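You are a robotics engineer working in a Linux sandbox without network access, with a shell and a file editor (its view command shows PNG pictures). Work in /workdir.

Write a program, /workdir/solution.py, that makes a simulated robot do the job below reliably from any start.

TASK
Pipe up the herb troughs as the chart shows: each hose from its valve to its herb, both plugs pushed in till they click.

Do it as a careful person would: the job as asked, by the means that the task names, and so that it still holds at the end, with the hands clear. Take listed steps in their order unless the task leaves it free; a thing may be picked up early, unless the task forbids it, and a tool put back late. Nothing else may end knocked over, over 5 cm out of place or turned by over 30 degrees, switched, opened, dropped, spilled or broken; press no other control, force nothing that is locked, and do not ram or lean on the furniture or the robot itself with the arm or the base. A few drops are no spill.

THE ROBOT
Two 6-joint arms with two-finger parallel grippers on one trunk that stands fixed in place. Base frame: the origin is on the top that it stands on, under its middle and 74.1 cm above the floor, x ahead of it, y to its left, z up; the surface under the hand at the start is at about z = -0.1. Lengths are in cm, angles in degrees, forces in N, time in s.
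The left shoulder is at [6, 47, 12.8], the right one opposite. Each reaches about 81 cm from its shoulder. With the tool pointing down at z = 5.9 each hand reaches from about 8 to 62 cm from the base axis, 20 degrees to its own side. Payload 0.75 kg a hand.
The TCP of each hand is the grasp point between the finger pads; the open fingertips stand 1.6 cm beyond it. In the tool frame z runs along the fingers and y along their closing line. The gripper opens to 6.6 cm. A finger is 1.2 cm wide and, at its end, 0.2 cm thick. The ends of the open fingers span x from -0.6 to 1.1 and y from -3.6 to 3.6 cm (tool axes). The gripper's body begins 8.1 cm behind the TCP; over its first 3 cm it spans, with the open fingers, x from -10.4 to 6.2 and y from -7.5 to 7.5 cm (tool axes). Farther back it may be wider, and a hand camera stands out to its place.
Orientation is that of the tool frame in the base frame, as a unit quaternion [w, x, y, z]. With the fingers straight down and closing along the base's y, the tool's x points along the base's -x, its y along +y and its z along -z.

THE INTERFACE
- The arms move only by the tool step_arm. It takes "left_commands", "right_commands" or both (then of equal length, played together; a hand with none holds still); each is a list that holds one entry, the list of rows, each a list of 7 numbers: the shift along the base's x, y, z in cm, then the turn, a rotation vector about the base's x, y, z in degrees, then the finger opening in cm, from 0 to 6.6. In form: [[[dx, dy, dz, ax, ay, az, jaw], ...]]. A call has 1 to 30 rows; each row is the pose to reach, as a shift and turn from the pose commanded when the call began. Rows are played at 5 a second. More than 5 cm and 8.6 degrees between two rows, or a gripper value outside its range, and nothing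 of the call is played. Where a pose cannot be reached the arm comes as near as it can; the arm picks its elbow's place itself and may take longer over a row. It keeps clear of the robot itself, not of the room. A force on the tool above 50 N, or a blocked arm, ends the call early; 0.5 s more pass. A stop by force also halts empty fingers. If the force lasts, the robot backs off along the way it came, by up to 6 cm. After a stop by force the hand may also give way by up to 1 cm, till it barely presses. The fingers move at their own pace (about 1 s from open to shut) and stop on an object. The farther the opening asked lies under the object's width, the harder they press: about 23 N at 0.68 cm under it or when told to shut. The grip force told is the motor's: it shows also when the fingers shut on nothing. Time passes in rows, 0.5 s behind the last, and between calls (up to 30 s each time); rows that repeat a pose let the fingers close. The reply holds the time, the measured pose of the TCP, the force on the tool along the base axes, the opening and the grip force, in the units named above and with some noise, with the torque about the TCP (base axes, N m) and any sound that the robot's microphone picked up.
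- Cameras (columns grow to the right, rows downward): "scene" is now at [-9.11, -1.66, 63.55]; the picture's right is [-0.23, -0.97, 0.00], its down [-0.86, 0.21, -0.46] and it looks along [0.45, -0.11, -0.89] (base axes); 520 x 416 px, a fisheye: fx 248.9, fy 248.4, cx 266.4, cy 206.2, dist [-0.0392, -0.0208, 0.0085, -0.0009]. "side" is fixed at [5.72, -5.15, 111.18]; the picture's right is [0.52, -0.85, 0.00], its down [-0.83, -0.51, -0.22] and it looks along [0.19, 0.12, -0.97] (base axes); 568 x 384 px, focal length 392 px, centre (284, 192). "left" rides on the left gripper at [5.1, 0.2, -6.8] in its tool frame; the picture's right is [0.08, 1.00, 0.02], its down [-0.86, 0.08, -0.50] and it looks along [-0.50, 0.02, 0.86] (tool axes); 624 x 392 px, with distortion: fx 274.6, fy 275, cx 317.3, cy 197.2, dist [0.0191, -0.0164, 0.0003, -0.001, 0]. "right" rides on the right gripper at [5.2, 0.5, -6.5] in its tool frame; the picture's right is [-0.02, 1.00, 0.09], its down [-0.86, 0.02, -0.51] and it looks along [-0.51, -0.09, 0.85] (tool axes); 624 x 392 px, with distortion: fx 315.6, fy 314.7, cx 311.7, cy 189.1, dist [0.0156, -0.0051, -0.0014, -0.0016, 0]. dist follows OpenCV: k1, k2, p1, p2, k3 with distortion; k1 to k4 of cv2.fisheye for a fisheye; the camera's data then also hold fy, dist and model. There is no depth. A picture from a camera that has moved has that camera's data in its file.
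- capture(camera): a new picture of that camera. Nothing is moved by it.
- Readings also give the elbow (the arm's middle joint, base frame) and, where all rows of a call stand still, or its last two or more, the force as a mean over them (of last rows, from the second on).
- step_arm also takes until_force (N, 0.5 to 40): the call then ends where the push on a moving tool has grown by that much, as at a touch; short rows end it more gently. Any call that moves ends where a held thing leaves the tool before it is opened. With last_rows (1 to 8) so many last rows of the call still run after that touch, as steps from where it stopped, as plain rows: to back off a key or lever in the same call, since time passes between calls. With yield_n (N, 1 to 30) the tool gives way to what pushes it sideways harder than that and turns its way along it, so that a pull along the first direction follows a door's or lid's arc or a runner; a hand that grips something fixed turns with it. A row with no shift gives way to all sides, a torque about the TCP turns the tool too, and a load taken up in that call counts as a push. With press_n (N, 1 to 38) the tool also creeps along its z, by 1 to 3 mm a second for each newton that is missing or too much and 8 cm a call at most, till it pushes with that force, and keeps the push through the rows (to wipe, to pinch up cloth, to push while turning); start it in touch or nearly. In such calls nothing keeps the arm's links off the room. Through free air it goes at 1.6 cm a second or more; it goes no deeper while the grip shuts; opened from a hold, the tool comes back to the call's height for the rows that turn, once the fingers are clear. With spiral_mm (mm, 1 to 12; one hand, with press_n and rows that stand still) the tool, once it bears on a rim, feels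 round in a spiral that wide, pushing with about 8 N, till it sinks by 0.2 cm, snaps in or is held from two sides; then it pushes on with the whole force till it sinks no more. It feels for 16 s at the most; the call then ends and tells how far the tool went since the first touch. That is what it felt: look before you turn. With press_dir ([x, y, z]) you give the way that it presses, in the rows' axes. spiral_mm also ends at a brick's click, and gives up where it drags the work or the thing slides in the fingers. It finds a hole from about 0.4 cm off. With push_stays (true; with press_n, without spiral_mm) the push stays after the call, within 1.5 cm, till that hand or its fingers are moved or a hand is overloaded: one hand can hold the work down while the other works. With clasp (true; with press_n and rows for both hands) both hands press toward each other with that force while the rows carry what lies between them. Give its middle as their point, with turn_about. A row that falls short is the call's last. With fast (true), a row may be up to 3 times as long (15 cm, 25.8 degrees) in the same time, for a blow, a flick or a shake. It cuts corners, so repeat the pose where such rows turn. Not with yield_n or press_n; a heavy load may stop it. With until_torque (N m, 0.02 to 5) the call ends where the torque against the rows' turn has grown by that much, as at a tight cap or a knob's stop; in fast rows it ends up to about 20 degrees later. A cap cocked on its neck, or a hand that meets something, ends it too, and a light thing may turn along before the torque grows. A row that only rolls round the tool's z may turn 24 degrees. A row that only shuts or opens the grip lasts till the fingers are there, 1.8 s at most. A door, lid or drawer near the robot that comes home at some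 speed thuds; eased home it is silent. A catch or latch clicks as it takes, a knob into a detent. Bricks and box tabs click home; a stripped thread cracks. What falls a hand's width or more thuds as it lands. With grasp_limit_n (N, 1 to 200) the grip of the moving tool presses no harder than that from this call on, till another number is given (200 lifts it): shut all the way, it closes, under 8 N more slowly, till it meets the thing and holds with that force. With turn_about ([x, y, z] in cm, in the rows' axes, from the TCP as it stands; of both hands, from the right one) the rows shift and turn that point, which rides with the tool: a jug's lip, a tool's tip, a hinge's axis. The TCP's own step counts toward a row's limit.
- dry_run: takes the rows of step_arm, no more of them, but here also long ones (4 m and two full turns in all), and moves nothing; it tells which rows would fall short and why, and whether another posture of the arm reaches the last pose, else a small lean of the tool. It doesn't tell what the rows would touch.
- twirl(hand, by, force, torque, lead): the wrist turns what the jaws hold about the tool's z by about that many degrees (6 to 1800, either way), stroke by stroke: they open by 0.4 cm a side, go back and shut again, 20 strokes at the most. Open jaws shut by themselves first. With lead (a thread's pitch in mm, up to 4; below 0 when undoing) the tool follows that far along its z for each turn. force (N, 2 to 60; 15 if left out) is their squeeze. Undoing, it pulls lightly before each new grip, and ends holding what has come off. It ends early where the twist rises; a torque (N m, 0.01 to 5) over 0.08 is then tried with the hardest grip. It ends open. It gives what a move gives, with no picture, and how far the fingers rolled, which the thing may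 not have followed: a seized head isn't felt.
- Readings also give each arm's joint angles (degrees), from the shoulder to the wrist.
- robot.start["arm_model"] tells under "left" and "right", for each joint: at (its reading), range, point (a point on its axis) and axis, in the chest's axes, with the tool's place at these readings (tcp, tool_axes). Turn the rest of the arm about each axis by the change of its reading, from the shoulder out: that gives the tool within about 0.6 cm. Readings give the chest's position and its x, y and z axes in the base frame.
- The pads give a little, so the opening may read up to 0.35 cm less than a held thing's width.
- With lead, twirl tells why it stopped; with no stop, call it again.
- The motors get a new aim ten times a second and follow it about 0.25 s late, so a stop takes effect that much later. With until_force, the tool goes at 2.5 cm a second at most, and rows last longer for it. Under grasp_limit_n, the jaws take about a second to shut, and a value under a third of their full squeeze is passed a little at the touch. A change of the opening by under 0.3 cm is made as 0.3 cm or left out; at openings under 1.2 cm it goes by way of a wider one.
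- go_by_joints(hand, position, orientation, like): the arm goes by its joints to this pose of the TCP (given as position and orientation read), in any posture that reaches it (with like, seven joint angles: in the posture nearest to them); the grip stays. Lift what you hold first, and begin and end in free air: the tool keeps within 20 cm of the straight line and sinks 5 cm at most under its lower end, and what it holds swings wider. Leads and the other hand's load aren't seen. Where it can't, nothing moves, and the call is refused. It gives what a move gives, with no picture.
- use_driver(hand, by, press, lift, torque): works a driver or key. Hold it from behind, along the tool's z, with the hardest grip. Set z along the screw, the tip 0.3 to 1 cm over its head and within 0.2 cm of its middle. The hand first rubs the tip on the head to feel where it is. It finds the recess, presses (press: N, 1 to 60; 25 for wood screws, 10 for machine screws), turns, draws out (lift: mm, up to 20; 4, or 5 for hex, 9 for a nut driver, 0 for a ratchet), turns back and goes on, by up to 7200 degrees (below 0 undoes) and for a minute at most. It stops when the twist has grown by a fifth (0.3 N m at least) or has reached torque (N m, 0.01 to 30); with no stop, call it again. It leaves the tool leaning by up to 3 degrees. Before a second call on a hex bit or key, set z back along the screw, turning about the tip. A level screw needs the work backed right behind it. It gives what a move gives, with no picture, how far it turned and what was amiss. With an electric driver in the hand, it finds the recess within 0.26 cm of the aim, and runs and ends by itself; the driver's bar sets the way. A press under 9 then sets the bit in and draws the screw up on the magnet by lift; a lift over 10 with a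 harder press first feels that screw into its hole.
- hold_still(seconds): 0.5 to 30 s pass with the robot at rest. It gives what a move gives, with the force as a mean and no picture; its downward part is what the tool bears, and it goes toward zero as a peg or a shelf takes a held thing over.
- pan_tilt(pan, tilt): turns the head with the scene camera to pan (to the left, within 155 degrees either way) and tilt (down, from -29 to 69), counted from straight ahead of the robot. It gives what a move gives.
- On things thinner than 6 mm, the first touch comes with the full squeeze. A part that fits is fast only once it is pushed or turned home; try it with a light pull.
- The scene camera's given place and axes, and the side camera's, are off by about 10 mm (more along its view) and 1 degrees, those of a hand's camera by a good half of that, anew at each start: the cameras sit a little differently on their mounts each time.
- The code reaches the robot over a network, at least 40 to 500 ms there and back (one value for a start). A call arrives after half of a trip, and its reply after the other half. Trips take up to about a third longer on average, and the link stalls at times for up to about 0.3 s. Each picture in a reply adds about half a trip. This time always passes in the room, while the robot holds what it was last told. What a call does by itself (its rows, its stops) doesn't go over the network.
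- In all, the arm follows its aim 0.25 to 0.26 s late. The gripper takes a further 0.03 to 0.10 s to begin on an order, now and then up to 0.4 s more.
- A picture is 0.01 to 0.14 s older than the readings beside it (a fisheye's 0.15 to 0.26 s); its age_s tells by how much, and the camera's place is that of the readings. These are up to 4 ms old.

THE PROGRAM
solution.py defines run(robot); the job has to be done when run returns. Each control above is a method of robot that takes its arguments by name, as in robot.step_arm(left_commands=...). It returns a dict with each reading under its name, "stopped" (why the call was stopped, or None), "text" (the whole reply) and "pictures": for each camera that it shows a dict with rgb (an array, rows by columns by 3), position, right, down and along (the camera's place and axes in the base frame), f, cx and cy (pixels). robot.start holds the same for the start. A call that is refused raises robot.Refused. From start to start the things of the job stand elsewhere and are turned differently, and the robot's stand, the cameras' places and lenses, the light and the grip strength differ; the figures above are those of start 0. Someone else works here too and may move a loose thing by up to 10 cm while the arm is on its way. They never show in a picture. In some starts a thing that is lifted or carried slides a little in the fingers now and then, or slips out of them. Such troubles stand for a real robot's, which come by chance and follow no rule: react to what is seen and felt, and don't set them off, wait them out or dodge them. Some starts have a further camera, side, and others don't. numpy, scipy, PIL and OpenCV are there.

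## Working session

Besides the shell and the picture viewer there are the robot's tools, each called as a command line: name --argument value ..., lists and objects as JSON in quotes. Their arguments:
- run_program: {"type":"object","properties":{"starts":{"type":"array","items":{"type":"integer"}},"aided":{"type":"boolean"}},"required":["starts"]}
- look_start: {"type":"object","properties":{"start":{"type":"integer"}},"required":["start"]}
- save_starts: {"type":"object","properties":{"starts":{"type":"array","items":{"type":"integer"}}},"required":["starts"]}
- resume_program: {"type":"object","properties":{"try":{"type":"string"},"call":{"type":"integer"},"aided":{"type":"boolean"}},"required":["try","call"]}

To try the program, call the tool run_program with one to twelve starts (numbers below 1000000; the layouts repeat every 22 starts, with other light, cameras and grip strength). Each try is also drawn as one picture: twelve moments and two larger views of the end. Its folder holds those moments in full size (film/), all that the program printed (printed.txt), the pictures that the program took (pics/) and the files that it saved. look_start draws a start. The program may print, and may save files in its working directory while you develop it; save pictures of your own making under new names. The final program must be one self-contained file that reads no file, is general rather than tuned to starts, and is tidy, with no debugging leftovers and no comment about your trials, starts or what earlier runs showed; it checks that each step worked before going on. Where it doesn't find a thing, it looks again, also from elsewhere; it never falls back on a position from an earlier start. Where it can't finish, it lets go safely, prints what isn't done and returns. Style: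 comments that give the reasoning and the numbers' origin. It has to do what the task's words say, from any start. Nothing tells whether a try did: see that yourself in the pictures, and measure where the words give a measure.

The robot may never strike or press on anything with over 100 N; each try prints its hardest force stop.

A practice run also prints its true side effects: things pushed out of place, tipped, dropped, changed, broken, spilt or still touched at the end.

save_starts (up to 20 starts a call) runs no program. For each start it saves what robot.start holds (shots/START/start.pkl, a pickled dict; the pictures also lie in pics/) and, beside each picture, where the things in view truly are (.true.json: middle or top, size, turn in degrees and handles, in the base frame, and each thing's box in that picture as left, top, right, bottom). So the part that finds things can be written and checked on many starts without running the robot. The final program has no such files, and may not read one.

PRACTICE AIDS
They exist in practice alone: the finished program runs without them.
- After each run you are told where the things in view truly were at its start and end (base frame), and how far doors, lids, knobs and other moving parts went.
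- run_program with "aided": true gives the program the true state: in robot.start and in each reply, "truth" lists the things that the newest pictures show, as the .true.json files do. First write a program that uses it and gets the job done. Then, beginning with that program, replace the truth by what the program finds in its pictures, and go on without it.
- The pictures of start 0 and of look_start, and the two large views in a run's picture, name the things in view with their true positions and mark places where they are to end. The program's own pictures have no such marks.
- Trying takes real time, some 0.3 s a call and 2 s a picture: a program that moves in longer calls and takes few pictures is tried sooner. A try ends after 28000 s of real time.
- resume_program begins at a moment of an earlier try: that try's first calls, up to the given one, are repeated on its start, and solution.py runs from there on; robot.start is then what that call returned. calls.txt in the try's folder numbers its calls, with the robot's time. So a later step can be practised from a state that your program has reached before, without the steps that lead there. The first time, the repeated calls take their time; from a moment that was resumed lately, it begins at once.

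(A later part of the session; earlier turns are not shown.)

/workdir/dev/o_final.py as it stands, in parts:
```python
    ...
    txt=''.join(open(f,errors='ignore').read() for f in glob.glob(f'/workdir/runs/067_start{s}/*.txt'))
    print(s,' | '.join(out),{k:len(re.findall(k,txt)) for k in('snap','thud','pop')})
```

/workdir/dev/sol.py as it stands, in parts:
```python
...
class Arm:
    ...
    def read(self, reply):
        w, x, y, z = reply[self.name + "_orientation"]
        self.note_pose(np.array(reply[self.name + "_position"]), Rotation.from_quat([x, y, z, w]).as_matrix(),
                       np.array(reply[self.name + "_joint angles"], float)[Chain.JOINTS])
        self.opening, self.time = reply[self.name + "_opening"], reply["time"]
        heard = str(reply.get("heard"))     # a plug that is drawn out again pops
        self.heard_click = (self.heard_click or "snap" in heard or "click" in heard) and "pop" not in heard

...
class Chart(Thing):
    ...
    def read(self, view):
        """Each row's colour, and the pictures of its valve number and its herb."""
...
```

View /workdir/view/ends.png

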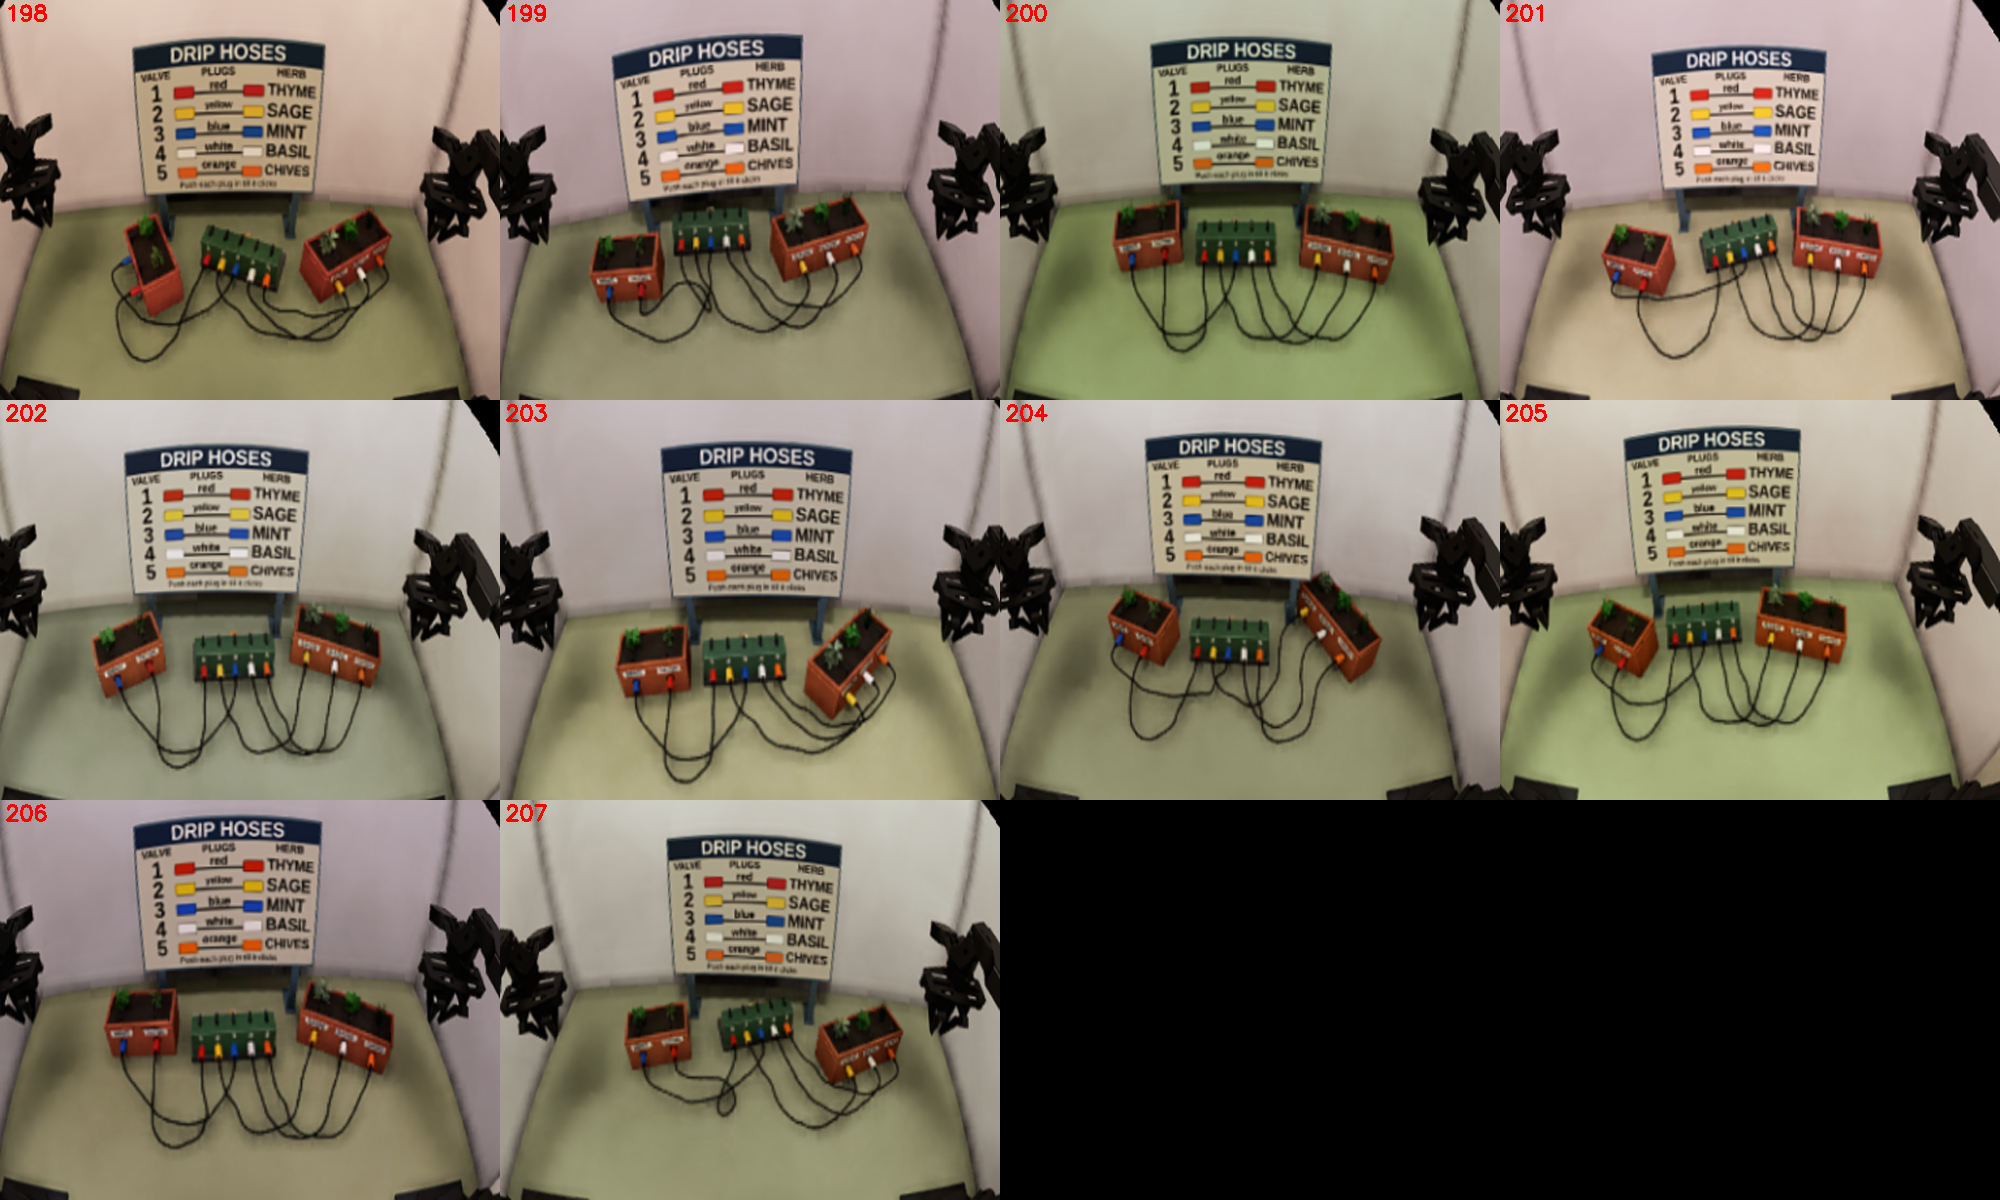

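run_program --starts '[208,209,210,211,212,235,214,215,216,239,218,219]'

```text
start 208: the program ran to its end; ended at 1237 s after 706 calls; force stops 0; side effects: none; picture: runs/068_start208/film.png
truly, at the start (base frame, cm): drip hose with red plugs middle [20.1, 17.4, -0.5]; red hose plug middle [25.7, 29.3, -0.3], turned -43.0 degrees; red hose plug middle [32.8, 19.9, -0.2], turned -45.0 degrees; drip hose with blue plugs middle [27.6, 17.9, -0.6]; blue hose plug middle [40.4, 25.1, -0.3], turned -84.0 degrees; blue hose plug middle [37.7, 8.2, -0.3], turned -106.0 degrees; drip hose with yellow plugs middle [30.5, 0.7, -0.5]; yellow hose plug middle [42.2, 7.0, -0.3], turned -86.0 degrees; yellow hose plug middle [42.2, -4.2, -0.3], turned -85.0 degrees; drip hose with white plugs middle [18.3, -3.0, -0.6]; white hose plug middle [29.5, 0.0, -0.3], turned -107.0 degrees; white hose plug middle [30.1, -8.5, -0.3], turned -111.0 degrees; drip hose with orange plugs middle [26.8, -24.2, -0.6]; orange hose plug middle [39.9, -17.0, -0.3], turned -87.0 degrees; orange hose plug middle [35.3, -37.3, -0.3], turned -124.0 degrees; short herb trough middle [54.3, 24.6, 5.4], turned -98.0 degrees
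truly, at the end (base frame, cm): drip hose with red plugs middle [37.4, 16.4, 1.3]; red hose plug middle [47.7, 21.3, 3.6], turned -98.0 degrees; red hose plug middle [49.9, 9.4, 3.6], turned -93.0 degrees; drip hose with blue plugs middle [40.0, 15.9, 1.3]; blue hose plug middle [48.9, 29.7, 3.6], turned -96.0 degrees; blue hose plug middle [49.5, 1.8, 3.6], turned -95.0 degrees; drip hose with yellow plugs middle [37.7, -8.1, 1.2]; yellow hose plug middle [49.6, 5.5, 3.6], turned -91.0 degrees; yellow hose plug middle [43.1, -21.8, 3.6], turned -69.0 degrees; drip hose with white plugs middle [32.0, 2.0, 0.7]; white hose plug middle [49.3, -2.1, 3.6], turned -93.0 degrees; white hose plug middle [19.3, -9.0, -0.3], turned 138.0 degrees; drip hose with orange plugs middle [40.9, -21.8, 1.6]; orange hose plug middle [49.1, -6.0, 3.6], turned -91.0 degrees; orange hose plug middle [49.2, -35.9, 3.6], turned -68.0 degrees; long herb trough middle [51.7, -26.5, 5.6], turned -67.0 degrees
the yellow plug at the valve block: the left arm stopped in row 3 (left hand): the held thing left the tool; the commanded pose is now the measured one
the white plug at the long trough: the right arm finds no free way
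the white plug at the long trough: the right arm finds no free way
the white plug at the long trough: the right arm finds no free way
the white plug at the long trough: the right arm finds no free way
the white plug at the long trough: the right arm finds no free way
the white plug at the long trough: the right arm finds no free way
the white plug at the long trough: the right arm finds no free way
the white plug at the long trough: the right arm finds no free way
Not done: the white plug at the long trough

start 209: the program ran to its end; ended at 1253 s after 734 calls; force stops 0; side effects: none; picture: runs/068_start209/film.png
truly, at the start (base frame, cm): drip hose with red plugs middle [26.6, 37.5, -0.3]; red hose plug middle [40.4, 40.6, -0.1], turned -96.0 degrees; red hose plug middle [35.5, 31.8, 0.0], turned -92.0 degrees; drip hose with blue plugs middle [27.9, 25.8, -0.3]; blue hose plug middle [40.2, 23.5, -0.1], turned -127.0 degrees; blue hose plug middle [34.9, 14.5, -0.1], turned -125.0 degrees; drip hose with yellow plugs middle [25.3, -6.2, -0.5]; yellow hose plug middle [37.2, -1.2, -0.1], turned -91.0 degrees; yellow hose plug middle [37.0, -11.6, -0.1], turned -91.0 degrees; drip hose with white plugs middle [21.5, -2.9, -0.3]; white hose plug middle [33.6, 2.7, -0.1], turned -89.0 degrees; white hose plug middle [33.0, -8.3, -0.1], turned -88.0 degrees; drip hose with orange plugs middle [18.6, -23.1, -0.5]; orange hose plug middle [32.1, -19.9, -0.1], turned -97.0 degrees; orange hose plug middle [27.8, -32.2, -0.1], turned -109.0 degrees; valve block middle [49.7, 2.1, 4.0], turned -114.0 degrees
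truly, at the end (base frame, cm): drip hose with red plugs middle [34.8, 16.9, 1.5]; red hose plug middle [44.6, 22.4, 3.8], turned -88.0 degrees; red hose plug middle [47.2, 11.6, 3.8], turned -113.0 degrees; drip hose with blue plugs middle [34.2, 18.7, 1.5]; blue hose plug middle [44.1, 31.1, 3.8], turned -85.0 degrees; blue hose plug middle [44.1, 4.5, 3.8], turned -114.0 degrees; drip hose with yellow plugs middle [38.6, -8.1, 3.2]; yellow hose plug middle [45.6, 8.0, 3.9], turned -111.0 degrees; yellow hose plug middle [45.1, -23.0, 3.8], turned -39.0 degrees; drip hose with white plugs middle [40.5, -15.0, 2.1]; white hose plug middle [42.6, 0.8, 3.8], turned -111.0 degrees; white hose plug middle [51.3, -27.7, 3.8], turned -40.0 degrees; drip hose with orange plugs middle [44.3, -19.5, 4.3]; orange hose plug middle [41.0, -2.8, 3.9], turned -110.0 degrees; short herb trough middle [50.6, 27.1, 5.7], turned -87.0 degrees; long herb trough middle [55.1, -22.9, 5.9], turned -38.0 degrees
All hoses are connected.

start 210: the program ran to its end; ended at 1726 s after 853 calls; force stops 0; side effects: none; picture: runs/068_start210/film.png
truly, at the start (base frame, cm): drip hose with red plugs middle [27.3, 43.0, -0.5]; red hose plug middle [39.5, 41.3, -0.1], turned -128.0 degrees; red hose plug middle [35.5, 32.9, -0.1], turned -117.0 degrees; drip hose with blue plugs middle [21.5, 15.5, -0.5]; blue hose plug middle [33.4, 19.8, -0.1], turned -93.0 degrees; blue hose plug middle [33.3, 9.4, -0.1], turned -96.0 degrees; drip hose with yellow plugs middle [20.3, -8.5, -0.1]; yellow hose plug middle [27.5, 2.4, -0.1], turned -52.0 degrees; yellow hose plug middle [31.3, -6.6, 0.2], turned -75.0 degrees; drip hose with white plugs middle [19.5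, -17.1, -0.4]; white hose plug middle [31.9, -13.4, -0.1], turned -98.0 degrees; white hose plug middle [30.6, -23.8, -0.1], turned -97.0 degrees; drip hose with orange plugs middle [18.1, -25.8, -0.4]; orange hose plug middle [29.5, -20.5, -0.1], turned -90.0 degrees; orange hose plug middle [30.2, -28.9, -0.1], turned -76.0 degrees; short herb trough middle [49.6, 25.1, 5.7], turned -84.0 degrees
truly, at the end (base frame, cm): drip hose with red plugs middle [32.8, 12.1, 1.5]; red hose plug middle [43.9, 20.2, 3.8], turned -84.0 degrees; red hose plug middle [44.3, 5.4, 3.8], turned -87.0 degrees; drip hose with blue plugs middle [35.0, 12.6, 2.5]; blue hose plug middle [43.1, 29.0, 3.8], turned -82.0 degrees; blue hose plug middle [44.5, -2.3, 3.9], turned -90.0 degrees; drip hose with yellow plugs middle [34.2, -13.5, 3.1]; yellow hose plug middle [44.4, 1.4, 3.8], turned -84.0 degrees; yellow hose plug middle [37.7, -24.8, 3.8], turned -83.0 degrees; drip hose with white plugs middle [33.3, -18.8, 2.3]; white hose plug middle [44.6, -6.3, 3.8], turned -88.0 degrees; white hose plug middle [39.0, -32.6, 3.9], turned -83.0 degrees; drip hose with orange plugs middle [33.9, -25.2, 1.5]; orange hose plug middle [44.8, -10.3, 3.8], turned -86.0 degrees; orange hose plug middle [40.4, -40.3, 3.8], turned -82.0 degrees; long herb trough middle [45.2, -31.6, 5.9], turned -80.0 degrees
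All hoses are connected.

start 211: the program ran to its end; ended at 1335 s after 742 calls; force stops 0; side effects: none; picture: runs/068_start211/film.png
truly, at the start (base frame, cm): drip hose with red plugs middle [10.5, 23.0, -0.4]; red hose plug middle [23.2, 28.0, 0.0], turned -87.0 degrees; red hose plug middle [21.1, 16.4, 0.0], turned -85.0 degrees; drip hose with blue plugs middle [12.9, 2.8, -0.4]; blue hose plug middle [21.5, 14.5, 0.0], turned -65.0 degrees; blue hose plug middle [26.3, -3.0, 0.0], turned -81.0 degrees; drip hose with yellow plugs middle [20.4, 0.9, -0.2]; yellow hose plug middle [35.4, -0.1, 0.0], turned -104.0 degrees; yellow hose plug middle [21.2, -13.9, 0.0], turned -142.0 degrees; drip hose with white plugs middle [19.4, -11.9, -0.4]; white hose plug middle [30.9, -6.1, 0.0], turned -87.0 degrees; white hose plug middle [31.4, -16.5, 0.0], turned -87.0 degrees; drip hose with orange plugs middle [21.8, -25.7, -0.4]; orange hose plug middle [31.5, -30.3, 0.0], turned -144.0 degrees; orange hose plug middle [30.2, -35.5, 0.0], turned -120.0 degrees; short herb trough middle [43.6, 27.3, 5.6], turned -92.0 degrees
truly, at the end (base frame, cm): drip hose with red plugs middle [25.6, 18.2, 1.6]; red hose plug middle [37.5, 23.1, 3.8], turned -91.0 degrees; red hose plug middle [36.4, 12.2, 3.8], turned -82.0 degrees; drip hose with blue plugs middle [28.0, 17.8, 1.9]; blue hose plug middle [37.7, 31.5, 3.8], turned -89.0 degrees; blue hose plug middle [37.6, 4.8, 3.8], turned -83.0 degrees; drip hose with yellow plugs middle [31.5, -9.1, 1.7]; yellow hose plug middle [37.1, 8.4, 3.8], turned -79.0 degrees; yellow hose plug middle [39.5, -22.5, 3.8], turned -39.0 degrees; drip hose with white plugs middle [34.4, -16.3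, 2.5]; white hose plug middle [38.2, 1.0, 3.8], turned -79.0 degrees; white hose plug middle [45.5, -27.0, 3.8], turned -39.0 degrees; drip hose with orange plugs middle [38.8, -20.6, 3.8]; orange hose plug middle [51.6, -31.6, 3.8], turned -37.0 degrees; short herb trough middle [43.6, 27.2, 5.6], turned -91.0 degrees; long herb trough middle [49.2, -22.3, 5.8], turned -37.0 degrees
All hoses are connected.

start 212: the program ran to its end; ended at 1439 s after 751 calls; force stops 0; side effects: none; picture: runs/068_start212/film.png
truly, at the start (base frame, cm): drip hose with red plugs middle [18.5, 21.7, 0.2]; red hose plug middle [29.6, 26.9, 0.6], turned -91.0 degrees; red hose plug middle [30.8, 15.8, 0.6], turned -96.0 degrees; drip hose with blue plugs middle [19.6, 4.6, 0.3]; blue hose plug middle [29.1, 10.8, 0.6], turned -85.0 degrees; blue hose plug middle [32.9, 4.0, 0.6], turned -74.0 degrees; drip hose with yellow plugs middle [23.2, -0.3, 0.2]; yellow hose plug middle [34.4, 5.9, 0.6], turned -85.0 degrees; yellow hose plug middle [35.3, -4.5, 0.6], turned -85.0 degrees; drip hose with white plugs middle [24.7, -19.5, 0.2]; white hose plug middle [35.9, -11.5, 0.6], turned -71.0 degrees; white hose plug middle [35.6, -20.3, 0.6], turned -64.0 degrees; drip hose with orange plugs middle [18.7, -24.7, 0.3]; orange hose plug middle [26.5, -16.8, 0.6], turned -82.0 degrees; orange hose plug middle [33.0, -25.3, 0.6], turned -74.0 degrees; valve block middle [48.5, -2.1, 4.5], turned -102.0 degrees
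truly, at the end (base frame, cm): drip hose with red plugs middle [34.8, 13.9, 2.2]; red hose plug middle [47.8, 19.7, 4.4], turned -73.0 degrees; red hose plug middle [44.3, 6.4, 4.3], turned -101.0 degrees; drip hose with blue plugs middle [34.5, 13.5, 2.0]; blue hose plug middle [45.3, 27.8, 4.3], turned -72.0 degrees; blue hose plug middle [42.8, -0.9, 4.4], turned -103.0 degrees; drip hose with yellow plugs middle [33.6, -9.9, 2.8]; yellow hose plug middle [43.5, 2.7, 4.4], turned -99.0 degrees; yellow hose plug middle [43.4, -23.0, 4.5], turned -82.0 degrees; drip hose with white plugs middle [33.8, -17.8, 2.0]; white hose plug middle [42.0, -4.7, 4.4], turned -99.0 degrees; white hose plug middle [44.5, -30.4, 4.4], turned -84.0 degrees; drip hose with orange plugs middle [34.7, -23.7, 2.6]; orange hose plug middle [41.3, -8.5, 4.4], turned -99.0 degrees; orange hose plug middle [45.6, -37.8, 4.4], turned -84.0 degrees; long herb trough middle [50.4, -29.6, 6.4], turned -82.0 degrees
All hoses are connected.

start 235: the program ran to its end; ended at 2343 s after 1190 calls; force stops 0; side effects: none; picture: runs/068_start235/film.png
truly, at the start (base frame, cm): drip hose with red plugs middle [12.7, 23.4, 0.3]; red hose plug middle [20.6, 34.6, 0.5], turned -56.0 degrees; red hose plug middle [25.0, 23.8, 0.6], turned -60.0 degrees; drip hose with blue plugs middle [23.2, 23.7, 0.2]; blue hose plug middle [34.3, 30.1, 0.5], turned -84.0 degrees; blue hose plug middle [35.4, 19.8, 0.5], turned -84.0 degrees; drip hose with yellow plugs middle [23.8, 11.6, 0.2]; yellow hose plug middle [36.7, 12.1, 0.5], turned -113.0 degrees; yellow hose plug middle [33.3, 4.8, 0.5], turned -97.0 degrees; drip hose with white plugs middle [21.5, -14.1,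 0.2]; white hose plug middle [31.1, -5.1, 0.5], turned -68.0 degrees; white hose plug middle [33.5, -14.2, 0.5], turned -64.0 degrees; drip hose with orange plugs middle [26.8, -36.7, 0.2]; orange hose plug middle [33.7, -29.4, 0.5], turned -69.0 degrees; orange hose plug middle [37.5, -29.5, 0.5], turned -40.0 degrees; short herb trough middle [48.3, 29.3, 6.0], turned -41.0 degrees
truly, at the end (base frame, cm): drip hose with red plugs middle [33.6, 13.0, 2.3]; red hose plug middle [47.5, 22.1, 4.2], turned -43.0 degrees; red hose plug middle [38.7, 11.0, 4.3], turned -50.0 degrees; drip hose with blue plugs middle [33.2, 11.9, 2.2]; blue hose plug middle [41.2, 27.5, 4.2], turned -42.0 degrees; blue hose plug middle [43.4, 5.3, 4.3], turned -53.0 degrees; drip hose with yellow plugs middle [31.4, -8.1, 1.7]; yellow hose plug middle [41.1, 8.1, 4.2], turned -50.0 degrees; yellow hose plug middle [38.5, -17.1, 4.2], turned -54.0 degrees; drip hose with white plugs middle [35.1, -13.3, 2.9]; white hose plug middle [45.8, 2.4, 4.2], turned -51.0 degrees; white hose plug middle [42.6, -23.2, 4.3], turned -57.0 degrees; drip hose with orange plugs middle [39.1, -17.3, 3.3]; orange hose plug middle [48.2, -0.5, 4.3], turned -50.0 degrees; orange hose plug middle [47.0, -29.2, 4.3], turned -56.0 degrees; short herb trough middle [48.2, 29.2, 6.0], turned -41.0 degrees
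the white plug at the long trough: the plug's hose is caught
the orange plug at the long trough: the right arm finds no free way
the white plug at the valve block: another hose has got between the fingers
All hoses are connected.

start 214: the program ran to its end; ended at 1780 s after 907 calls; force stops 0; side effects: none; picture: runs/068_start214/film.png
truly, at the start (base frame, cm): drip hose with red plugs middle [13.7, 22.2, 0.0]; red hose plug middle [23.9, 31.2, 0.3], turned -84.0 degrees; red hose plug middle [26.3, 16.3, 0.4], turned -75.0 degrees; drip hose with blue plugs middle [23.3, 20.3, -0.1]; blue hose plug middle [37.3, 21.5, 0.3], turned -109.0 degrees; blue hose plug middle [29.7, 8.2, 0.3], turned -126.0 degrees; drip hose with yellow plugs middle [21.7, -7.1, -0.1]; yellow hose plug middle [34.2, -4.2, 0.3], turned -101.0 degrees; yellow hose plug middle [32.3, -14.4, 0.3], turned -101.0 degrees; drip hose with white plugs middle [22.9, -21.7, 0.5]; white hose plug middle [28.7, -8.9, 0.4], turned -50.0 degrees; white hose plug middle [36.9, -22.6, 0.3], turned -66.0 degrees; drip hose with orange plugs middle [19.3, -27.9, 0.0]; orange hose plug middle [29.8, -30.0, 0.3], turned -118.0 degrees; orange hose plug middle [30.7, -31.9, 0.3], turned -92.0 degrees; valve block middle [47.5, -3.0, 4.3], turned -88.0 degrees
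truly, at the end (base frame, cm): drip hose with red plugs middle [31.4, 12.9, 2.0]; red hose plug middle [43.8, 20.1, 4.1], turned -87.0 degrees; red hose plug middle [41.3, 4.2, 4.1], turned -88.0 degrees; drip hose with blue plugs middle [34.2, 12.6, 2.5]; blue hose plug middle [43.4, 28.5, 4.1], turned -85.0 degrees; blue hose plug middle [41.6, -3.2, 4.1], turned -90.0 degrees; drip hose with yellow plugs middle [30.1, -12.6, 1.6]; yellow hose plug middle [41.5, 0.4, 4.1], turned -86.0 degrees; yellow hose plug middle [38.7, -22.1, 4.1], turned -88.0 degrees; drip hose with white plugs middle [30.2, -16.8, 2.1]; white hose plug middle [41.8, -7.1, 4.1], turned -87.0 degrees; white hose plug middle [38.9, -29.6, 4.1], turned -88.0 degrees; drip hose with orange plugs middle [30.7, -23.5, 1.9]; orange hose plug middle [42.0, -10.9, 4.1], turned -86.0 degrees; orange hose plug middle [39.1, -37.1, 4.1], turned -91.0 degrees; long herb trough middle [44.9, -29.5, 6.1], turned -89.0 degrees
the orange plug at the valve block: the right arm finds no free way
All hoses are connected.

start 215: the program ran to its end; ended at 1818 s after 792 calls; force stops 0; side effects: none; picture: runs/068_start215/film.png
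truly, at the start (base frame, cm): drip hose with red plugs middle [28.3, 36.8, 0.2]; red hose plug middle [39.4, 34.3, 0.5], turned -131.0 degrees; red hose plug middle [37.7, 28.5, 0.5], turned -111.0 degrees; drip hose with blue plugs middle [30.3, 14.7, 0.2]; blue hose plug middle [37.2, 26.1, 0.5], turned -58.0 degrees; blue hose plug middle [44.6, 12.9, 0.5], turned -77.0 degrees; drip hose with yellow plugs middle [26.6, -2.3, 0.2]; yellow hose plug middle [34.9, 7.6, 0.5], turned -64.0 degrees; yellow hose plug middle [39.4, -1.8, 0.5], turned -64.0 degrees; drip hose with white plugs middle [20.5, -4.3, 0.3]; white hose plug middle [32.9, -1.2, 0.6], turned -98.0 degrees; white hose plug middle [30.9, -12.6, 0.5], turned -108.0 degrees; drip hose with orange plugs middle [18.2, -15.5, 0.2]; orange hose plug middle [29.6, -15.2, 0.5], turned -119.0 degrees; orange hose plug middle [28.9, -23.4, 0.5], turned -104.0 degrees; long herb trough middle [44.3, -24.7, 6.3], turned -88.0 degrees
truly, at the end (base frame, cm): drip hose with red plugs middle [43.2, 15.9, 2.3]; red hose plug middle [45.5, 22.1, 4.3], turned -108.0 degrees; red hose plug middle [59.4, 9.6, 4.3], turned -136.0 degrees; drip hose with blue plugs middle [42.1, 18.6, 1.8]; blue hose plug middle [48.2, 30.0, 4.3], turned -107.0 degrees; blue hose plug middle [53.9, 4.6, 4.3], turned -139.0 degrees; drip hose with yellow plugs middle [41.0, -1.6, 3.1]; yellow hose plug middle [56.6, 7.1, 4.3], turned -135.0 degrees; yellow hose plug middle [38.2, -17.4, 4.3], turned -91.0 degrees; drip hose with white plugs middle [38.0, -8.4, 2.5]; white hose plug middle [51.1, 2.0, 4.3], turned -136.0 degrees; white hose plug middle [38.4, -24.8, 4.3], turned -90.0 degrees; drip hose with orange plugs middle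 [38.0, -14.3, 3.2]; orange hose plug middle [48.3, -0.5, 4.3], turned -135.0 degrees; orange hose plug middle [38.7, -32.3, 4.3], turned -91.0 degrees; long herb trough middle [44.3, -24.7, 6.3], turned -88.0 degrees
All hoses are connected.

start 216: the program ran to its end; ended at 1352 s after 771 calls; force stops 0; side effects: none; picture: runs/068_start216/film.png
truly, at the start (base frame, cm): drip hose with red plugs middle [26.0, 20.9, 0.2]; red hose plug middle [34.4, 32.1, 0.4], turned -61.0 degrees; red hose plug middle [39.7, 16.2, 0.4], turned -92.0 degrees; drip hose with blue plugs middle [18.5, 13.3, 0.0]; blue hose plug middle [28.1, 22.3, 0.4], turned -73.0 degrees; blue hose plug middle [30.1, 14.0, 0.4], turned -45.0 degrees; drip hose with yellow plugs middle [24.1, -6.5, 0.0]; yellow hose plug middle [31.1, 4.6, 0.4], turned -60.0 degrees; yellow hose plug middle [38.7, -9.2, 0.4], turned -84.0 degrees; drip hose with white plugs middle [21.8, -19.0, 0.0]; white hose plug middle [31.2, -11.2, 0.4], turned -77.0 degrees; white hose plug middle [34.2, -18.2, 0.4], turned -61.0 degrees; drip hose with orange plugs middle [29.0, -28.4, 0.2]; orange hose plug middle [40.7, -24.2, 0.4], turned -99.0 degrees; orange hose plug middle [40.5, -36.3, 0.4], turned -105.0 degrees; short herb trough middle [46.2, 30.5, 6.1], turned -69.0 degrees
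truly, at the end (base frame, cm): drip hose with red plugs middle [31.1, 15.5, 2.0]; red hose plug middle [42.5, 24.2, 4.3], turned -69.0 degrees; red hose plug middle [42.2, 10.0, 4.2], turned -86.0 degrees; drip hose with blue plugs middle [31.9, 15.8, 2.4]; blue hose plug middle [39.3, 32.2, 4.3], turned -67.0 degrees; blue hose plug middle [42.8, 2.3, 4.2], turned -86.0 degrees; drip hose with yellow plugs middle [34.3, -5.7, 1.9]; yellow hose plug middle [42.5, 6.1, 4.2], turned -85.0 degrees; yellow hose plug middle [47.0, -16.3, 4.2], turned -96.0 degrees; drip hose with white plugs middle [34.3, -12.7, 2.0]; white hose plug middle [43.0, -1.6, 4.2], turned -85.0 degrees; white hose plug middle [46.4, -24.0, 4.2], turned -96.0 degrees; drip hose with orange plugs middle [34.5, -18.7, 2.3]; orange hose plug middle [43.3, -5.4, 4.3], turned -84.0 degrees; orange hose plug middle [45.7, -31.6, 4.3], turned -97.0 degrees; short herb trough middle [46.5, 30.4, 6.1], turned -69.0 degrees
the white plug at the valve block: the fingers do not get round the plug
All hoses are connected.

start 239: the program ran to its end; ended at 2182 s after 1049 calls; force stops 0; side effects: none; picture: runs/068_start239/film.png
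truly, at the start (base frame, cm): drip hose with red plugs middle [24.3, 28.1, 0.0]; red hose plug middle [36.2, 35.5, 0.4], turned -78.0 degrees; red hose plug middle [35.7, 22.0, 0.4], turned -87.0 degrees; drip hose with blue plugs middle [32.6, 5.5, 0.0]; blue hose plug middle [43.8, 12.0, 0.4], turned -75.0 degrees; blue hose plug middle [44.9, 1.5, 0.4], turned -87.0 degrees; drip hose with yellow plugs middle [28.1, -5.1, 0.0]; yellow hose plug middle [40.0, 0.0, 0.4], turned -88.0 degrees; yellow hose plug middle [39.8, -10.4, 0.4], turned -91.0 degrees; drip hose with white plugs middle [22.9, -9.3, 0.2]; white hose plug middle [34.0, -3.6, 0.4], turned -89.0 degrees; white hose plug middle [35.1, -12.9, 0.4], turned -82.0 degrees; drip hose with orange plugs middle [24.1, -30.7, 0.0]; orange hose plug middle [35.4, -24.7, 0.4], turned -92.0 degrees; orange hose plug middle [36.1, -38.2, 0.4], turned -100.0 degrees; long herb trough middle [51.0, -23.1, 6.2], turned -110.0 degrees
truly, at the end (base frame, cm): drip hose with red plugs middle [40.1, 10.8, 2.3]; red hose plug middle [49.3, 26.9, 4.2], turned -62.0 degrees; red hose plug middle [48.4, 2.3, 4.2], turned -42.0 degrees; drip hose with blue plugs middle [46.0, 13.5, 3.5]; blue hose plug middle [45.4, 34.3, 4.2], turned -59.0 degrees; blue hose plug middle [54.0, -2.6, 4.2], turned -46.0 degrees; drip hose with yellow plugs middle [39.1, -7.0, 1.9]; yellow hose plug middle [51.2, -0.2, 4.2], turned -42.0 degrees; yellow hose plug middle [48.1, -14.0, 4.2], turned -109.0 degrees; drip hose with white plugs middle [41.8, -11.2, 2.4]; white hose plug middle [56.9, -5.2, 4.2], turned -42.0 degrees; white hose plug middle [45.6, -21.2, 4.2], turned -110.0 degrees; drip hose with orange plugs middle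 [43.2, -14.8, 1.9]; orange hose plug middle [59.8, -7.7, 4.2], turned -45.0 degrees; orange hose plug middle [42.9, -28.3, 4.2], turned -111.0 degrees; short herb trough middle [52.6, 33.4, 6.0], turned -63.0 degrees
All hoses are connected.

start 218: the program ran to its end; ended at 1317 s after 733 calls; force stops 0; side effects: none; picture: runs/068_start218/film.png
truly, at the start (base frame, cm): drip hose with red plugs middle [20.6, 19.0, -0.4]; red hose plug middle [29.2, 29.3, 0.0], turned -63.0 degrees; red hose plug middle [33.2, 18.9, 0.0], turned -65.0 degrees; drip hose with blue plugs middle [18.1, -4.9, -0.2]; blue hose plug middle [25.5, 5.4, 0.0], turned -64.0 degrees; blue hose plug middle [31.9, -4.9, 0.0], turned -65.0 degrees; drip hose with yellow plugs middle [23.6, -3.8, -0.4]; yellow hose plug middle [37.1, -0.7, 0.0], turned -93.0 degrees; yellow hose plug middle [33.4, -10.2, 0.0], turned -84.0 degrees; drip hose with white plugs middle [21.1, -25.2, -0.4]; white hose plug middle [28.1, -15.6, 0.0], turned -55.0 degrees; white hose plug middle [33.7, -21.5, 0.0], turned -54.0 degrees; drip hose with orange plugs middle [26.9, -36.4, -0.4]; orange hose plug middle [37.7, -35.2, 0.0], turned -110.0 degrees; orange hose plug middle [39.2, -39.4, 0.0], turned -85.0 degrees; valve block middle [47.4, 1.0, 4.2], turned -82.0 degrees
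truly, at the end (base frame, cm): drip hose with red plugs middle [31.9, 16.1, 1.7]; red hose plug middle [45.8, 21.8, 4.0], turned -96.0 degrees; red hose plug middle [40.2, 7.9, 4.0], turned -83.0 degrees; drip hose with blue plugs middle [35.5, 15.8, 2.4]; blue hose plug middle [46.6, 30.6, 4.0], turned -93.0 degrees; blue hose plug middle [41.3, 0.2, 4.0], turned -84.0 degrees; drip hose with yellow plugs middle [31.7, -11.8, 1.4]; yellow hose plug middle [40.7, 3.9, 4.0], turned -80.0 degrees; yellow hose plug middle [40.2, -25.9, 4.0], turned -78.0 degrees; drip hose with white plugs middle [32.9, -19.7, 2.4]; white hose plug middle [41.8, -3.9, 4.0], turned -80.0 degrees; white hose plug middle [42.2, -33.5, 4.0], turned -78.0 degrees; drip hose with orange plugs middle [35.4, -25.5, 3.0]; orange hose plug middle [42.4, -7.8, 4.0], turned -80.0 degrees; orange hose plug middle [44.1, -41.2, 4.0], turned -78.0 degrees; long herb trough middle [48.2, -32.1, 6.1], turned -76.0 degrees
All hoses are connected.

start 219: the program ran to its end; ended at 2963 s after 1718 calls; force stops 0; side effects: none; picture: runs/068_start219/film.png
truly, at the start (base frame, cm): drip hose with red plugs middle [24.0, 20.2, -0.6]; red hose plug middle [31.3, 30.6, -0.2], turned -56.0 degrees; red hose plug middle [37.4, 20.8, -0.2], turned -66.0 degrees; drip hose with blue plugs middle [21.3, 2.0, -0.4]; blue hose plug middle [27.8, 12.9, -0.2], turned -62.0 degrees; blue hose plug middle [36.1, -0.4, -0.2], turned -84.0 degrees; drip hose with yellow plugs middle [32.4, 2.2, -0.6]; yellow hose plug middle [46.1, 3.8, -0.2], turned -102.0 degrees; yellow hose plug middle [41.3, -5.1, -0.2], turned -102.0 degrees; drip hose with white plugs middle [27.8, -15.5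, -0.6]; white hose plug middle [33.4, -5.3, -0.2], turned -53.0 degrees; white hose plug middle [41.6, -13.2, -0.2], turned -66.0 degrees; drip hose with orange plugs middle [21.4, -28.9, -0.6]; orange hose plug middle [34.0, -22.7, -0.2], turned -89.0 degrees; orange hose plug middle [32.1, -35.7, -0.2], turned -91.0 degrees; long herb trough middle [50.5, -29.5, 5.4], turned -96.0 degrees
truly, at the end (base frame, cm): drip hose with red plugs middle [42.0, 13.5, 1.2]; red hose plug middle [51.0, 24.9, 3.5], turned -114.0 degrees; red hose plug middle [51.7, 4.3, 3.5], turned -68.0 degrees; drip hose with blue plugs middle [49.4, 15.0, 3.9]; blue hose plug middle [54.6, 32.5, 3.5], turned -117.0 degrees; blue hose plug middle [54.9, -2.4, 3.5], turned -68.0 degrees; drip hose with yellow plugs middle [40.4, -12.8, 1.0]; yellow hose plug middle [53.3, 0.8, 3.5], turned -65.0 degrees; yellow hose plug middle [45.7, -21.5, 3.4], turned -95.0 degrees; drip hose with white plugs middle [41.1, -15.5, 1.5]; white hose plug middle [56.4, -5.8, 3.5], turned -66.0 degrees; white hose plug middle [44.8, -28.7, 3.5], turned -99.0 degrees; drip hose with orange plugs middle [42.6, -20.7, 1.9]; orange hose plug middle [58.0, -9.2, 3.5], turned -65.0 degrees; orange hose plug middle [44.1, -36.1, 3.5], turned -99.0 degrees; long herb trough middle [50.7, -29.4, 5.4], turned -96.0 degrees
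the blue plug at the short trough: the plug does not go in
the blue plug at the short trough: the plug does not go in
the blue plug at the short trough: the plug does not go in
the blue plug at the short trough: the plug does not go in
All hoses are connected.
```

```bash
cd /workdir; python3 - <<'E'
import re
s=open('dev/o_final.py').read()
a=s.index('P={'); b=s.index('G={')
s=s[:a]+'''P={208:"47.7 21.3 49.9 9.4 48.9 29.7 49.5 1.8 49.6 5.5 43.1 -21.8 49.3 -2.1 nan nan 49.1 -6.0 49.2 -35.9",
209:"44.6 22.4 47.2 11.6 44.1 31.1 44.1 4.5 45.6 8.0 45.1 -23.0 42.6 0.8 51.3 -27.7 41.0 -2.8 nan nan",
210:"43.9 20.2 44.3 5.4 43.1 29.0 44.5 -2.3 44.4 1.4 37.7 -24.8 44.6 -6.3 39.0 -32.6 44.8 -10.3 40.4 -40.3",
211:"37.5 23.1 36.4 12.2 37.7 31.5 37.6 4.8 37.1 8.4 39.5 -22.5 38.2 1.0 45.5 -27.0 nan nan 51.6 -31.6",
212:"47.8 19.7 44.3 6.4 45.3 27.8 42.8 -0.9 43.5 2.7 43.4 -23.0 42.0 -4.7 44.5 -30.4 41.3 -8.5 45.6 -37.8",
235:"47.5 22.1 38.7 11.0 41.2 27.5 43.4 5.3 41.1 8.1 38.5 -17.1 45.8 2.4 42.6 -23.2 48.2 -0.5 47.0 -29.2",
214:"43.8 20.1 41.3 4.2 43.4 28.5 41.6 -3.2 41.5 0.4 38.7 -22.1 41.8 -7.1 38.9 -29.6 42.0 -10.9 39.1 -37.1",
215:"45.5 22.1 59.4 9.6 48.2 30.0 53.9 4.6 56.6 7.1 38.2 -17.4 51.1 2.0 38.4 -24.8 48.3 -0.5 38.7 -32.3",
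216:"42.5 24.2 42.2 10.0 39.3 32.2 42.8 2.3 42.5 6.1 47.0 -16.3 43.0 -1.6 46.4 -24.0 43.3 -5.4 45.7 -31.6",
239:"49.3 26.9 48.4 2.3 45.4 34.3 54.0 -2.6 51.2 -0.2 48.1 -14.0 56.9 -5.2 45.6 -21.2 59.8 -7.7 42.9 -28.3",
218:"45.8 21.8 40.2 7.9 46.6 30.6 41.3 0.2 40.7 3.9 40.2 -25.9 41.8 -3.9 42.2 -33.5 42.4 -7.8 44.1 -41.2",
219:"51.0 24.9 51.7 4.3 54.6 32.5 54.9 -2.4 53.3 0.8 45.7 -21.5 56.4 -5.8 44.8 -28.7 58.0 -9.2 44.1 -36.1"}
'''+s[b:]
exec(s.replace(",{k:len(re.findall(k,txt)) for k in('snap','thud','pop')}",""))
E
sed -n '/def aim_camera/,/def survey/p;/def clutter/,/def measure_depth/p;/def hose_grips/,/^class Job/p' parts/60_job.py; tail -75 runs/068_start208/calls.txt | awk '{printf "%s:%s:%s ",$1,$2,substr($4,1,4)}'; ls runs/068_start208/pics/*.png | tail -26 | xargs -n1 basename | tr '\n' ' '
```

```text
208 s: off 0.1 cm -0 deg res 0.00 | v: off 0.1 cm +0 deg res 0.09 | l: off 0.1 cm +0 deg res 0.00
209 s: off 0.1 cm +2 deg res 0.00 | v: off 0.1 cm +1 deg res 0.08 | l: off 0.1 cm +1 deg res 0.00
210 s: off 0.1 cm -1 deg res 0.00 | v: off 0.1 cm +1 deg res 0.12 | l: off 0.2 cm -0 deg res 0.05
211 s: off 0.2 cm +1 deg res 0.00 | v: off 0.1 cm +0 deg res 0.09 | l: off 0.1 cm +0 deg res 0.05
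212 s: off 0.2 cm +0 deg res 0.00 | v: off 0.2 cm +1 deg res 0.10 | l: off 0.3 cm -2 deg res 0.00
235 s: off 0.2 cm +0 deg res 0.00 | v: off 1.7 cm +2 deg res 0.06 | l: off 0.5 cm +4 deg res 0.11
214 s: off 0.1 cm -0 deg res 0.00 | v: off 0.1 cm +1 deg res 0.13 | l: off 0.1 cm +1 deg res 0.00
215 s: off 0.0 cm +1 deg res 0.00 | v: off 0.9 cm -4 deg res 0.06 | l: off 0.1 cm -0 deg res 0.05
216 s: off 0.3 cm +1 deg res 0.00 | v: off 0.0 cm +0 deg res 0.04 | l: off 0.0 cm +0 deg res 0.05
239 s: off 0.1 cm +1 deg res 0.00 | v: off 1.0 cm -5 deg res 0.10 | l: off 0.2 cm +0 deg res 0.07
218 s: off 0.1 cm -0 deg res 0.00 | v: off 0.1 cm -0 deg res 0.14 | l: off 0.1 cm +0 deg res 0.05
219 s: off 0.9 cm +5 deg res 0.00 | v: off 0.3 cm -1 deg res 0.10 | l: off 0.2 cm -0 deg res 0.09
    def aim_camera(self, arm, point, yaw, tilt, distance):
        """Brings a point into the picture's upper half, where no finger is, as nearly
        from the given direction as the arm can manage. Tells whether it could."""
        sight = arm.camera[0] + distance * unit(np.array([-0.33, 0.0, 1.0]))
        options = []
        for change in cuboid([0, -15, 15, -35, 35, -60, 60], [0, -10, 10, -20, 22, -35], [0]):
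            rot = attitude(yaw + change[0], tilt + change[1])
            goal = point - rot @ sight, rot
            options.append((self.planner.rate(arm, [goal]) + norm(change / [30, 15, 1]), goal))
        for _, goal in cheapest(options)[:6]:
            via = self.planner.route(arm, goal)
            if via is not None:
                self.use(arm).move(*goal, via=via)
                return True
        return False

    def survey(self, arm, box):
    def clutter(self, places, yaw):
        """How much lies where the fingers come down beside a plug, from 0 to 1."""
        beside = cuboid(np.linspace(-1.5, 1.5, 5), [-1.8, -1.3, 1.3, 1.8], [0]) @ turn([0, 0, yaw]).T
        shade = self.scene.sample(self.scene.rgb.min(axis=2), places[..., None, :] + beside)
        return ramp(shade, 0.8, 0.4).mean(axis=-1)

    def inspect(self, arm, colour, place):
        """Measures the plug that was sighted at place from above. Returns that
        picture, or None if the plug is not there."""
        if not self.aim_camera(arm, place, 0, 0, 21):
            return None
        view = arm.look()
        ground = self.open_ground(view)
        plugs = find_plugs(view, colour, ground & view.fill(place + cuboid([-4, 4], [-4, 4], [0])))
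        for at, yaw in sorted(plugs, key=lambda plug: norm(plug[0] - place)):
            guesses = []
            # A hose across it can mislead, and its ends look alike but for the hose.
            for more in (0, 180, 45, -135, -45, 135, 90, -90):
                self.plug.expect(colour, at, yaw + more)
                fit = Fit(view, self.plug)
                x, y, z, way, _ = fit.values(self.plug.pose)
                middle = view.on_level(view.project([x, y, z + self.belief.table]), at[2])[0]
                guesses.append((fit.met + 0.3 * trace_hose(view, ground, middle, way, 3)[1].mean(), way))
                if len(guesses) > 1 and max(guesses)[0] > 1.1:
                    break
            self.plug.expect(colour, at, max(guesses)[1])
            # On bare table between hoses the fit has to stray far to meet any edges.
            fit = best_fit(view, self.plug)
            if norm(fit.z) < 3.5 and fit.accept(met=0.4):
                return view
        return None

    def search(self, end):
        """Goes over the table with the hands' cameras, for a plug that the scene
        camera does not show. Returns its picture from above."""
        spots = cuboid([14, 28, 41, 52], [-38, -12, 12, 38], [self.belief.table])
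        for spot in spots[np.argsort(norm(spots - end.seat(-8)))]:
            arm = self.nearer_arm(spot)
            if self.aim_camera(arm, spot, 0, 0, 30):
                view = arm.look_wide()
                for place, _ in find_plugs(view, end.colour, self.open_ground(view)):
                    view = self.inspect(arm, end.colour, place)
                    if view:
                        return view
        raise Setback("the plug is nowhere to be seen")

    def measure_depth(self, end):
    def hose_grips(self, view):
        """(cost, place, yaw) of the best places to take the inspected plug's hose."""
        ground = self.open_ground(view)
        path, black = trace_hose(view, ground, self.plug.place, yaw_of(self.plug.way), 14)
        taken, across = ~ground | self.in_the_way(view), cuboid([-0.25, 0, 0.25], np.arange(-1.6, 1.65, 0.1), [0])
        yaws = [yaw_of(way) for way in -ndimage.uniform_filter1d(np.gradient(path, axis=0), 3, axis=0)]
        widths = np.array([3.3 * view.sample(taken, at + across @ turn([0, 0, yaw]).T).mean()
                           for at, yaw in zip(path, yaws)])
        grips = []
        for k in range(3, len(path) - 2):
            # A hose alone measures up to 0.6 cm. One that runs close beside it comes along,
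            # and one that crosses farther back gets in the fingers' way.
            width, crossed = widths[k - 2:k + 3].max(), widths[k:k + 12].max() > 0.9
            if width < 1.5 and black[k - 1:k + 2].min() > 0.5 and black[:k].mean() > 0.5:
                grips.append((20 * ramp(width, 0.55, 1.0) + 10 * crossed + 0.2 * k, path[k], yaws[k]))
        return cheapest(grips)[:12]

    def plan_pull(self, view, end):
        """(arm, the hand's pose on the hose, its pose after the pull), or None."""
        def hand(place, yaw, tilt):
            # The fingertips are to touch the table, which is known to about 3 mm.
            rot = attitude(yaw, tilt)
            return np.r_[place[:2], self.belief.table - 0.15 + 0.6 * abs(rot[2, 0])] - FINGER_END * rot[:, 2], rot

        def rated(place, yaw, arm, flip, tilt):
            poses = [backed(*hand(place, yaw + flip, tilt), by) for by in (7, 0)]
            return self.planner.rate(arm, poses, end.margin) + abs(tilt) / 15 + (arm is not view.arm), arm, flip, tilt

        options, lengths, bends = [], (4, 6, 8, 11, 14), (0, -25, 25, -50, 50, -75, 75)
        for cost, place, yaw in self.hose_grips(view)[::2]:
            holds = [rated(place, yaw, *hold) for hold in itertools.product(self.arms, (0, 180), (0, 20, -20, 40))]
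            for (strain, *hold), length, bend in itertools.product(cheapest(holds)[:2], lengths, bends):
                goal = place - length * heading(yaw + bend)
                # The plug trails after the hand.
                trail = yaw_of(self.plug.place - goal)
                spot = goal + norm(self.plug.place - place) * heading(trail) + 0.3 * UP
                passing = self.clutter(np.linspace(place, goal, 6), yaw + bend).mean()
                taut = max(self.planner.span(goal) + norm(spot - goal) - 33, 0)
                effort = self.spot_cost(spot[None], trail)[0] + 20 * passing + taut + 0.2 * length + abs(bend) / 40
                options.append((cost + strain + effort, hold, place, yaw, goal, trail, spot))
        pulls = []
        for cost, (arm, flip, tilt), place, yaw, goal, trail, spot in cheapest(options)[:150]:
            first, last = hand(place, yaw + flip, tilt), hand(goal, trail + flip, tilt)
            if len(pulls) < 12 and self.planner.rate(arm, [first, *between([first, last], 3, 20)], end.margin) < 6:
                pulls.append((cost + 8 * (self.plan(end, spot, trail) is None), arm, first, last))
        return next(((arm, first, last) for _, arm, first, last in cheapest(pulls)
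                     if self.planner.route(arm, backed(*first, 7)) is not None), None)

    def pull_clear(self, arm, end):
        """Draws the inspected plug onto open ground by its hose; tells whether a way was found."""
        at, behind = self.plug.place, self.plug.place - 8 * heading(yaw_of(self.plug.way))
        if not self.aim_camera(arm, np.array([min(at[0], behind[0]), (at[1] + behind[1]) / 2, at[2]]), 0, 0, 26):
            return False
        view = arm.look_wide()
        learn(view, self.plug, met=0.4)
        pull = self.plan_pull(view, end)
        if pull is None:
            return False
        arm, (p0, r0), (p1, r1) = pull
        self.planner.go(self.use(arm), backed(p0, r0, 7))
        arm.settle(*backed(p0, r0, 2))
        arm.move(p0, r0, pace=0.25, push=GENTLY)
        with arm.opened(0):
            if not arm.tow([(p0 + UP, r0), (p1 + UP, r1)], step=1.3, most=2.5 + end.setbacks, push=GENTLY):
                end.setbacks += 0.6     # the next pull is firmer
        return True


# ---------------------------------------------------------------------------
# Pushing plugs in, and the job as a whole
# ---------------------------------------------------------------------------
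class Job(Handling):
632:1106.9:step 633:1108.0:step 634:1109.2:step 635:1110.4:step 636:1111.6:step 637:1112.8:step 638:1113.9:step 639:1115.7:step 640:1117.1:step 641:1121.6:step 642:1122.4:go_b 643:1122.4:capt 644:1127.0:step 645:1127.0:capt 646:1132.2:step 647:1133.0:go_b 648:1133.1:capt 649:1137.4:step 650:1137.4:capt 651:1142.5:step 652:1143.3:go_b 653:1143.3:capt 654:1147.9:step 655:1147.9:capt 656:1153.0:step 657:1153.8:go_b 658:1153.9:capt 659:1158.3:step 660:1158.3:capt 661:1163.2:step 662:1164.0:go_b 663:1164.1:capt 664:1168.5:step 665:1168.5:capt 666:1173.5:step 667:1174.2:go_b 668:1174.3:capt 669:1178.6:step 670:1178.7:capt 671:1183.9:step 672:1184.6:go_b 673:1184.7:capt 674:1189.2:step 675:1189.3:capt 676:1194.5:step 677:1195.2:go_b 678:1195.3:capt 679:1199.9:step 680:1200.0:capt 681:1204.9:step 682:1205.7:go_b 683:1205.8:capt 684:1208.8:step 685:1208.8:capt 686:1211.4:step 687:1211.4:capt 688:1214.0:step 689:1214.1:capt 690:1216.0:step 691:1216.1:capt 692:1220.3:step 693:1221.1:go_b 694:1224.8:step 695:1224.9:capt 696:1226.8:step 697:1226.9:capt 698:1228.7:step 699:1228.7:capt 700:1231.0:step 701:1231.1:capt 702:1233.0:step 703:1233.1:capt 704:1235.9:step 705:1236.7:go_b 706:1236.7:capt 693_right.png 696_scene.png 698_right.png 701_scene.png 703_right.png 706_scene.png 708_right.png 711_scene.png 713_right.png 716_scene.png 718_right.png 721_scene.png 723_right.png 726_scene.png 728_right.png 731_scene.png 733_right.png 735_right.png 737_right.png 739_right.png 743_left.png 745_left.png 747_left.png 749_left.png 751_left.png 754_scene.png 
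```

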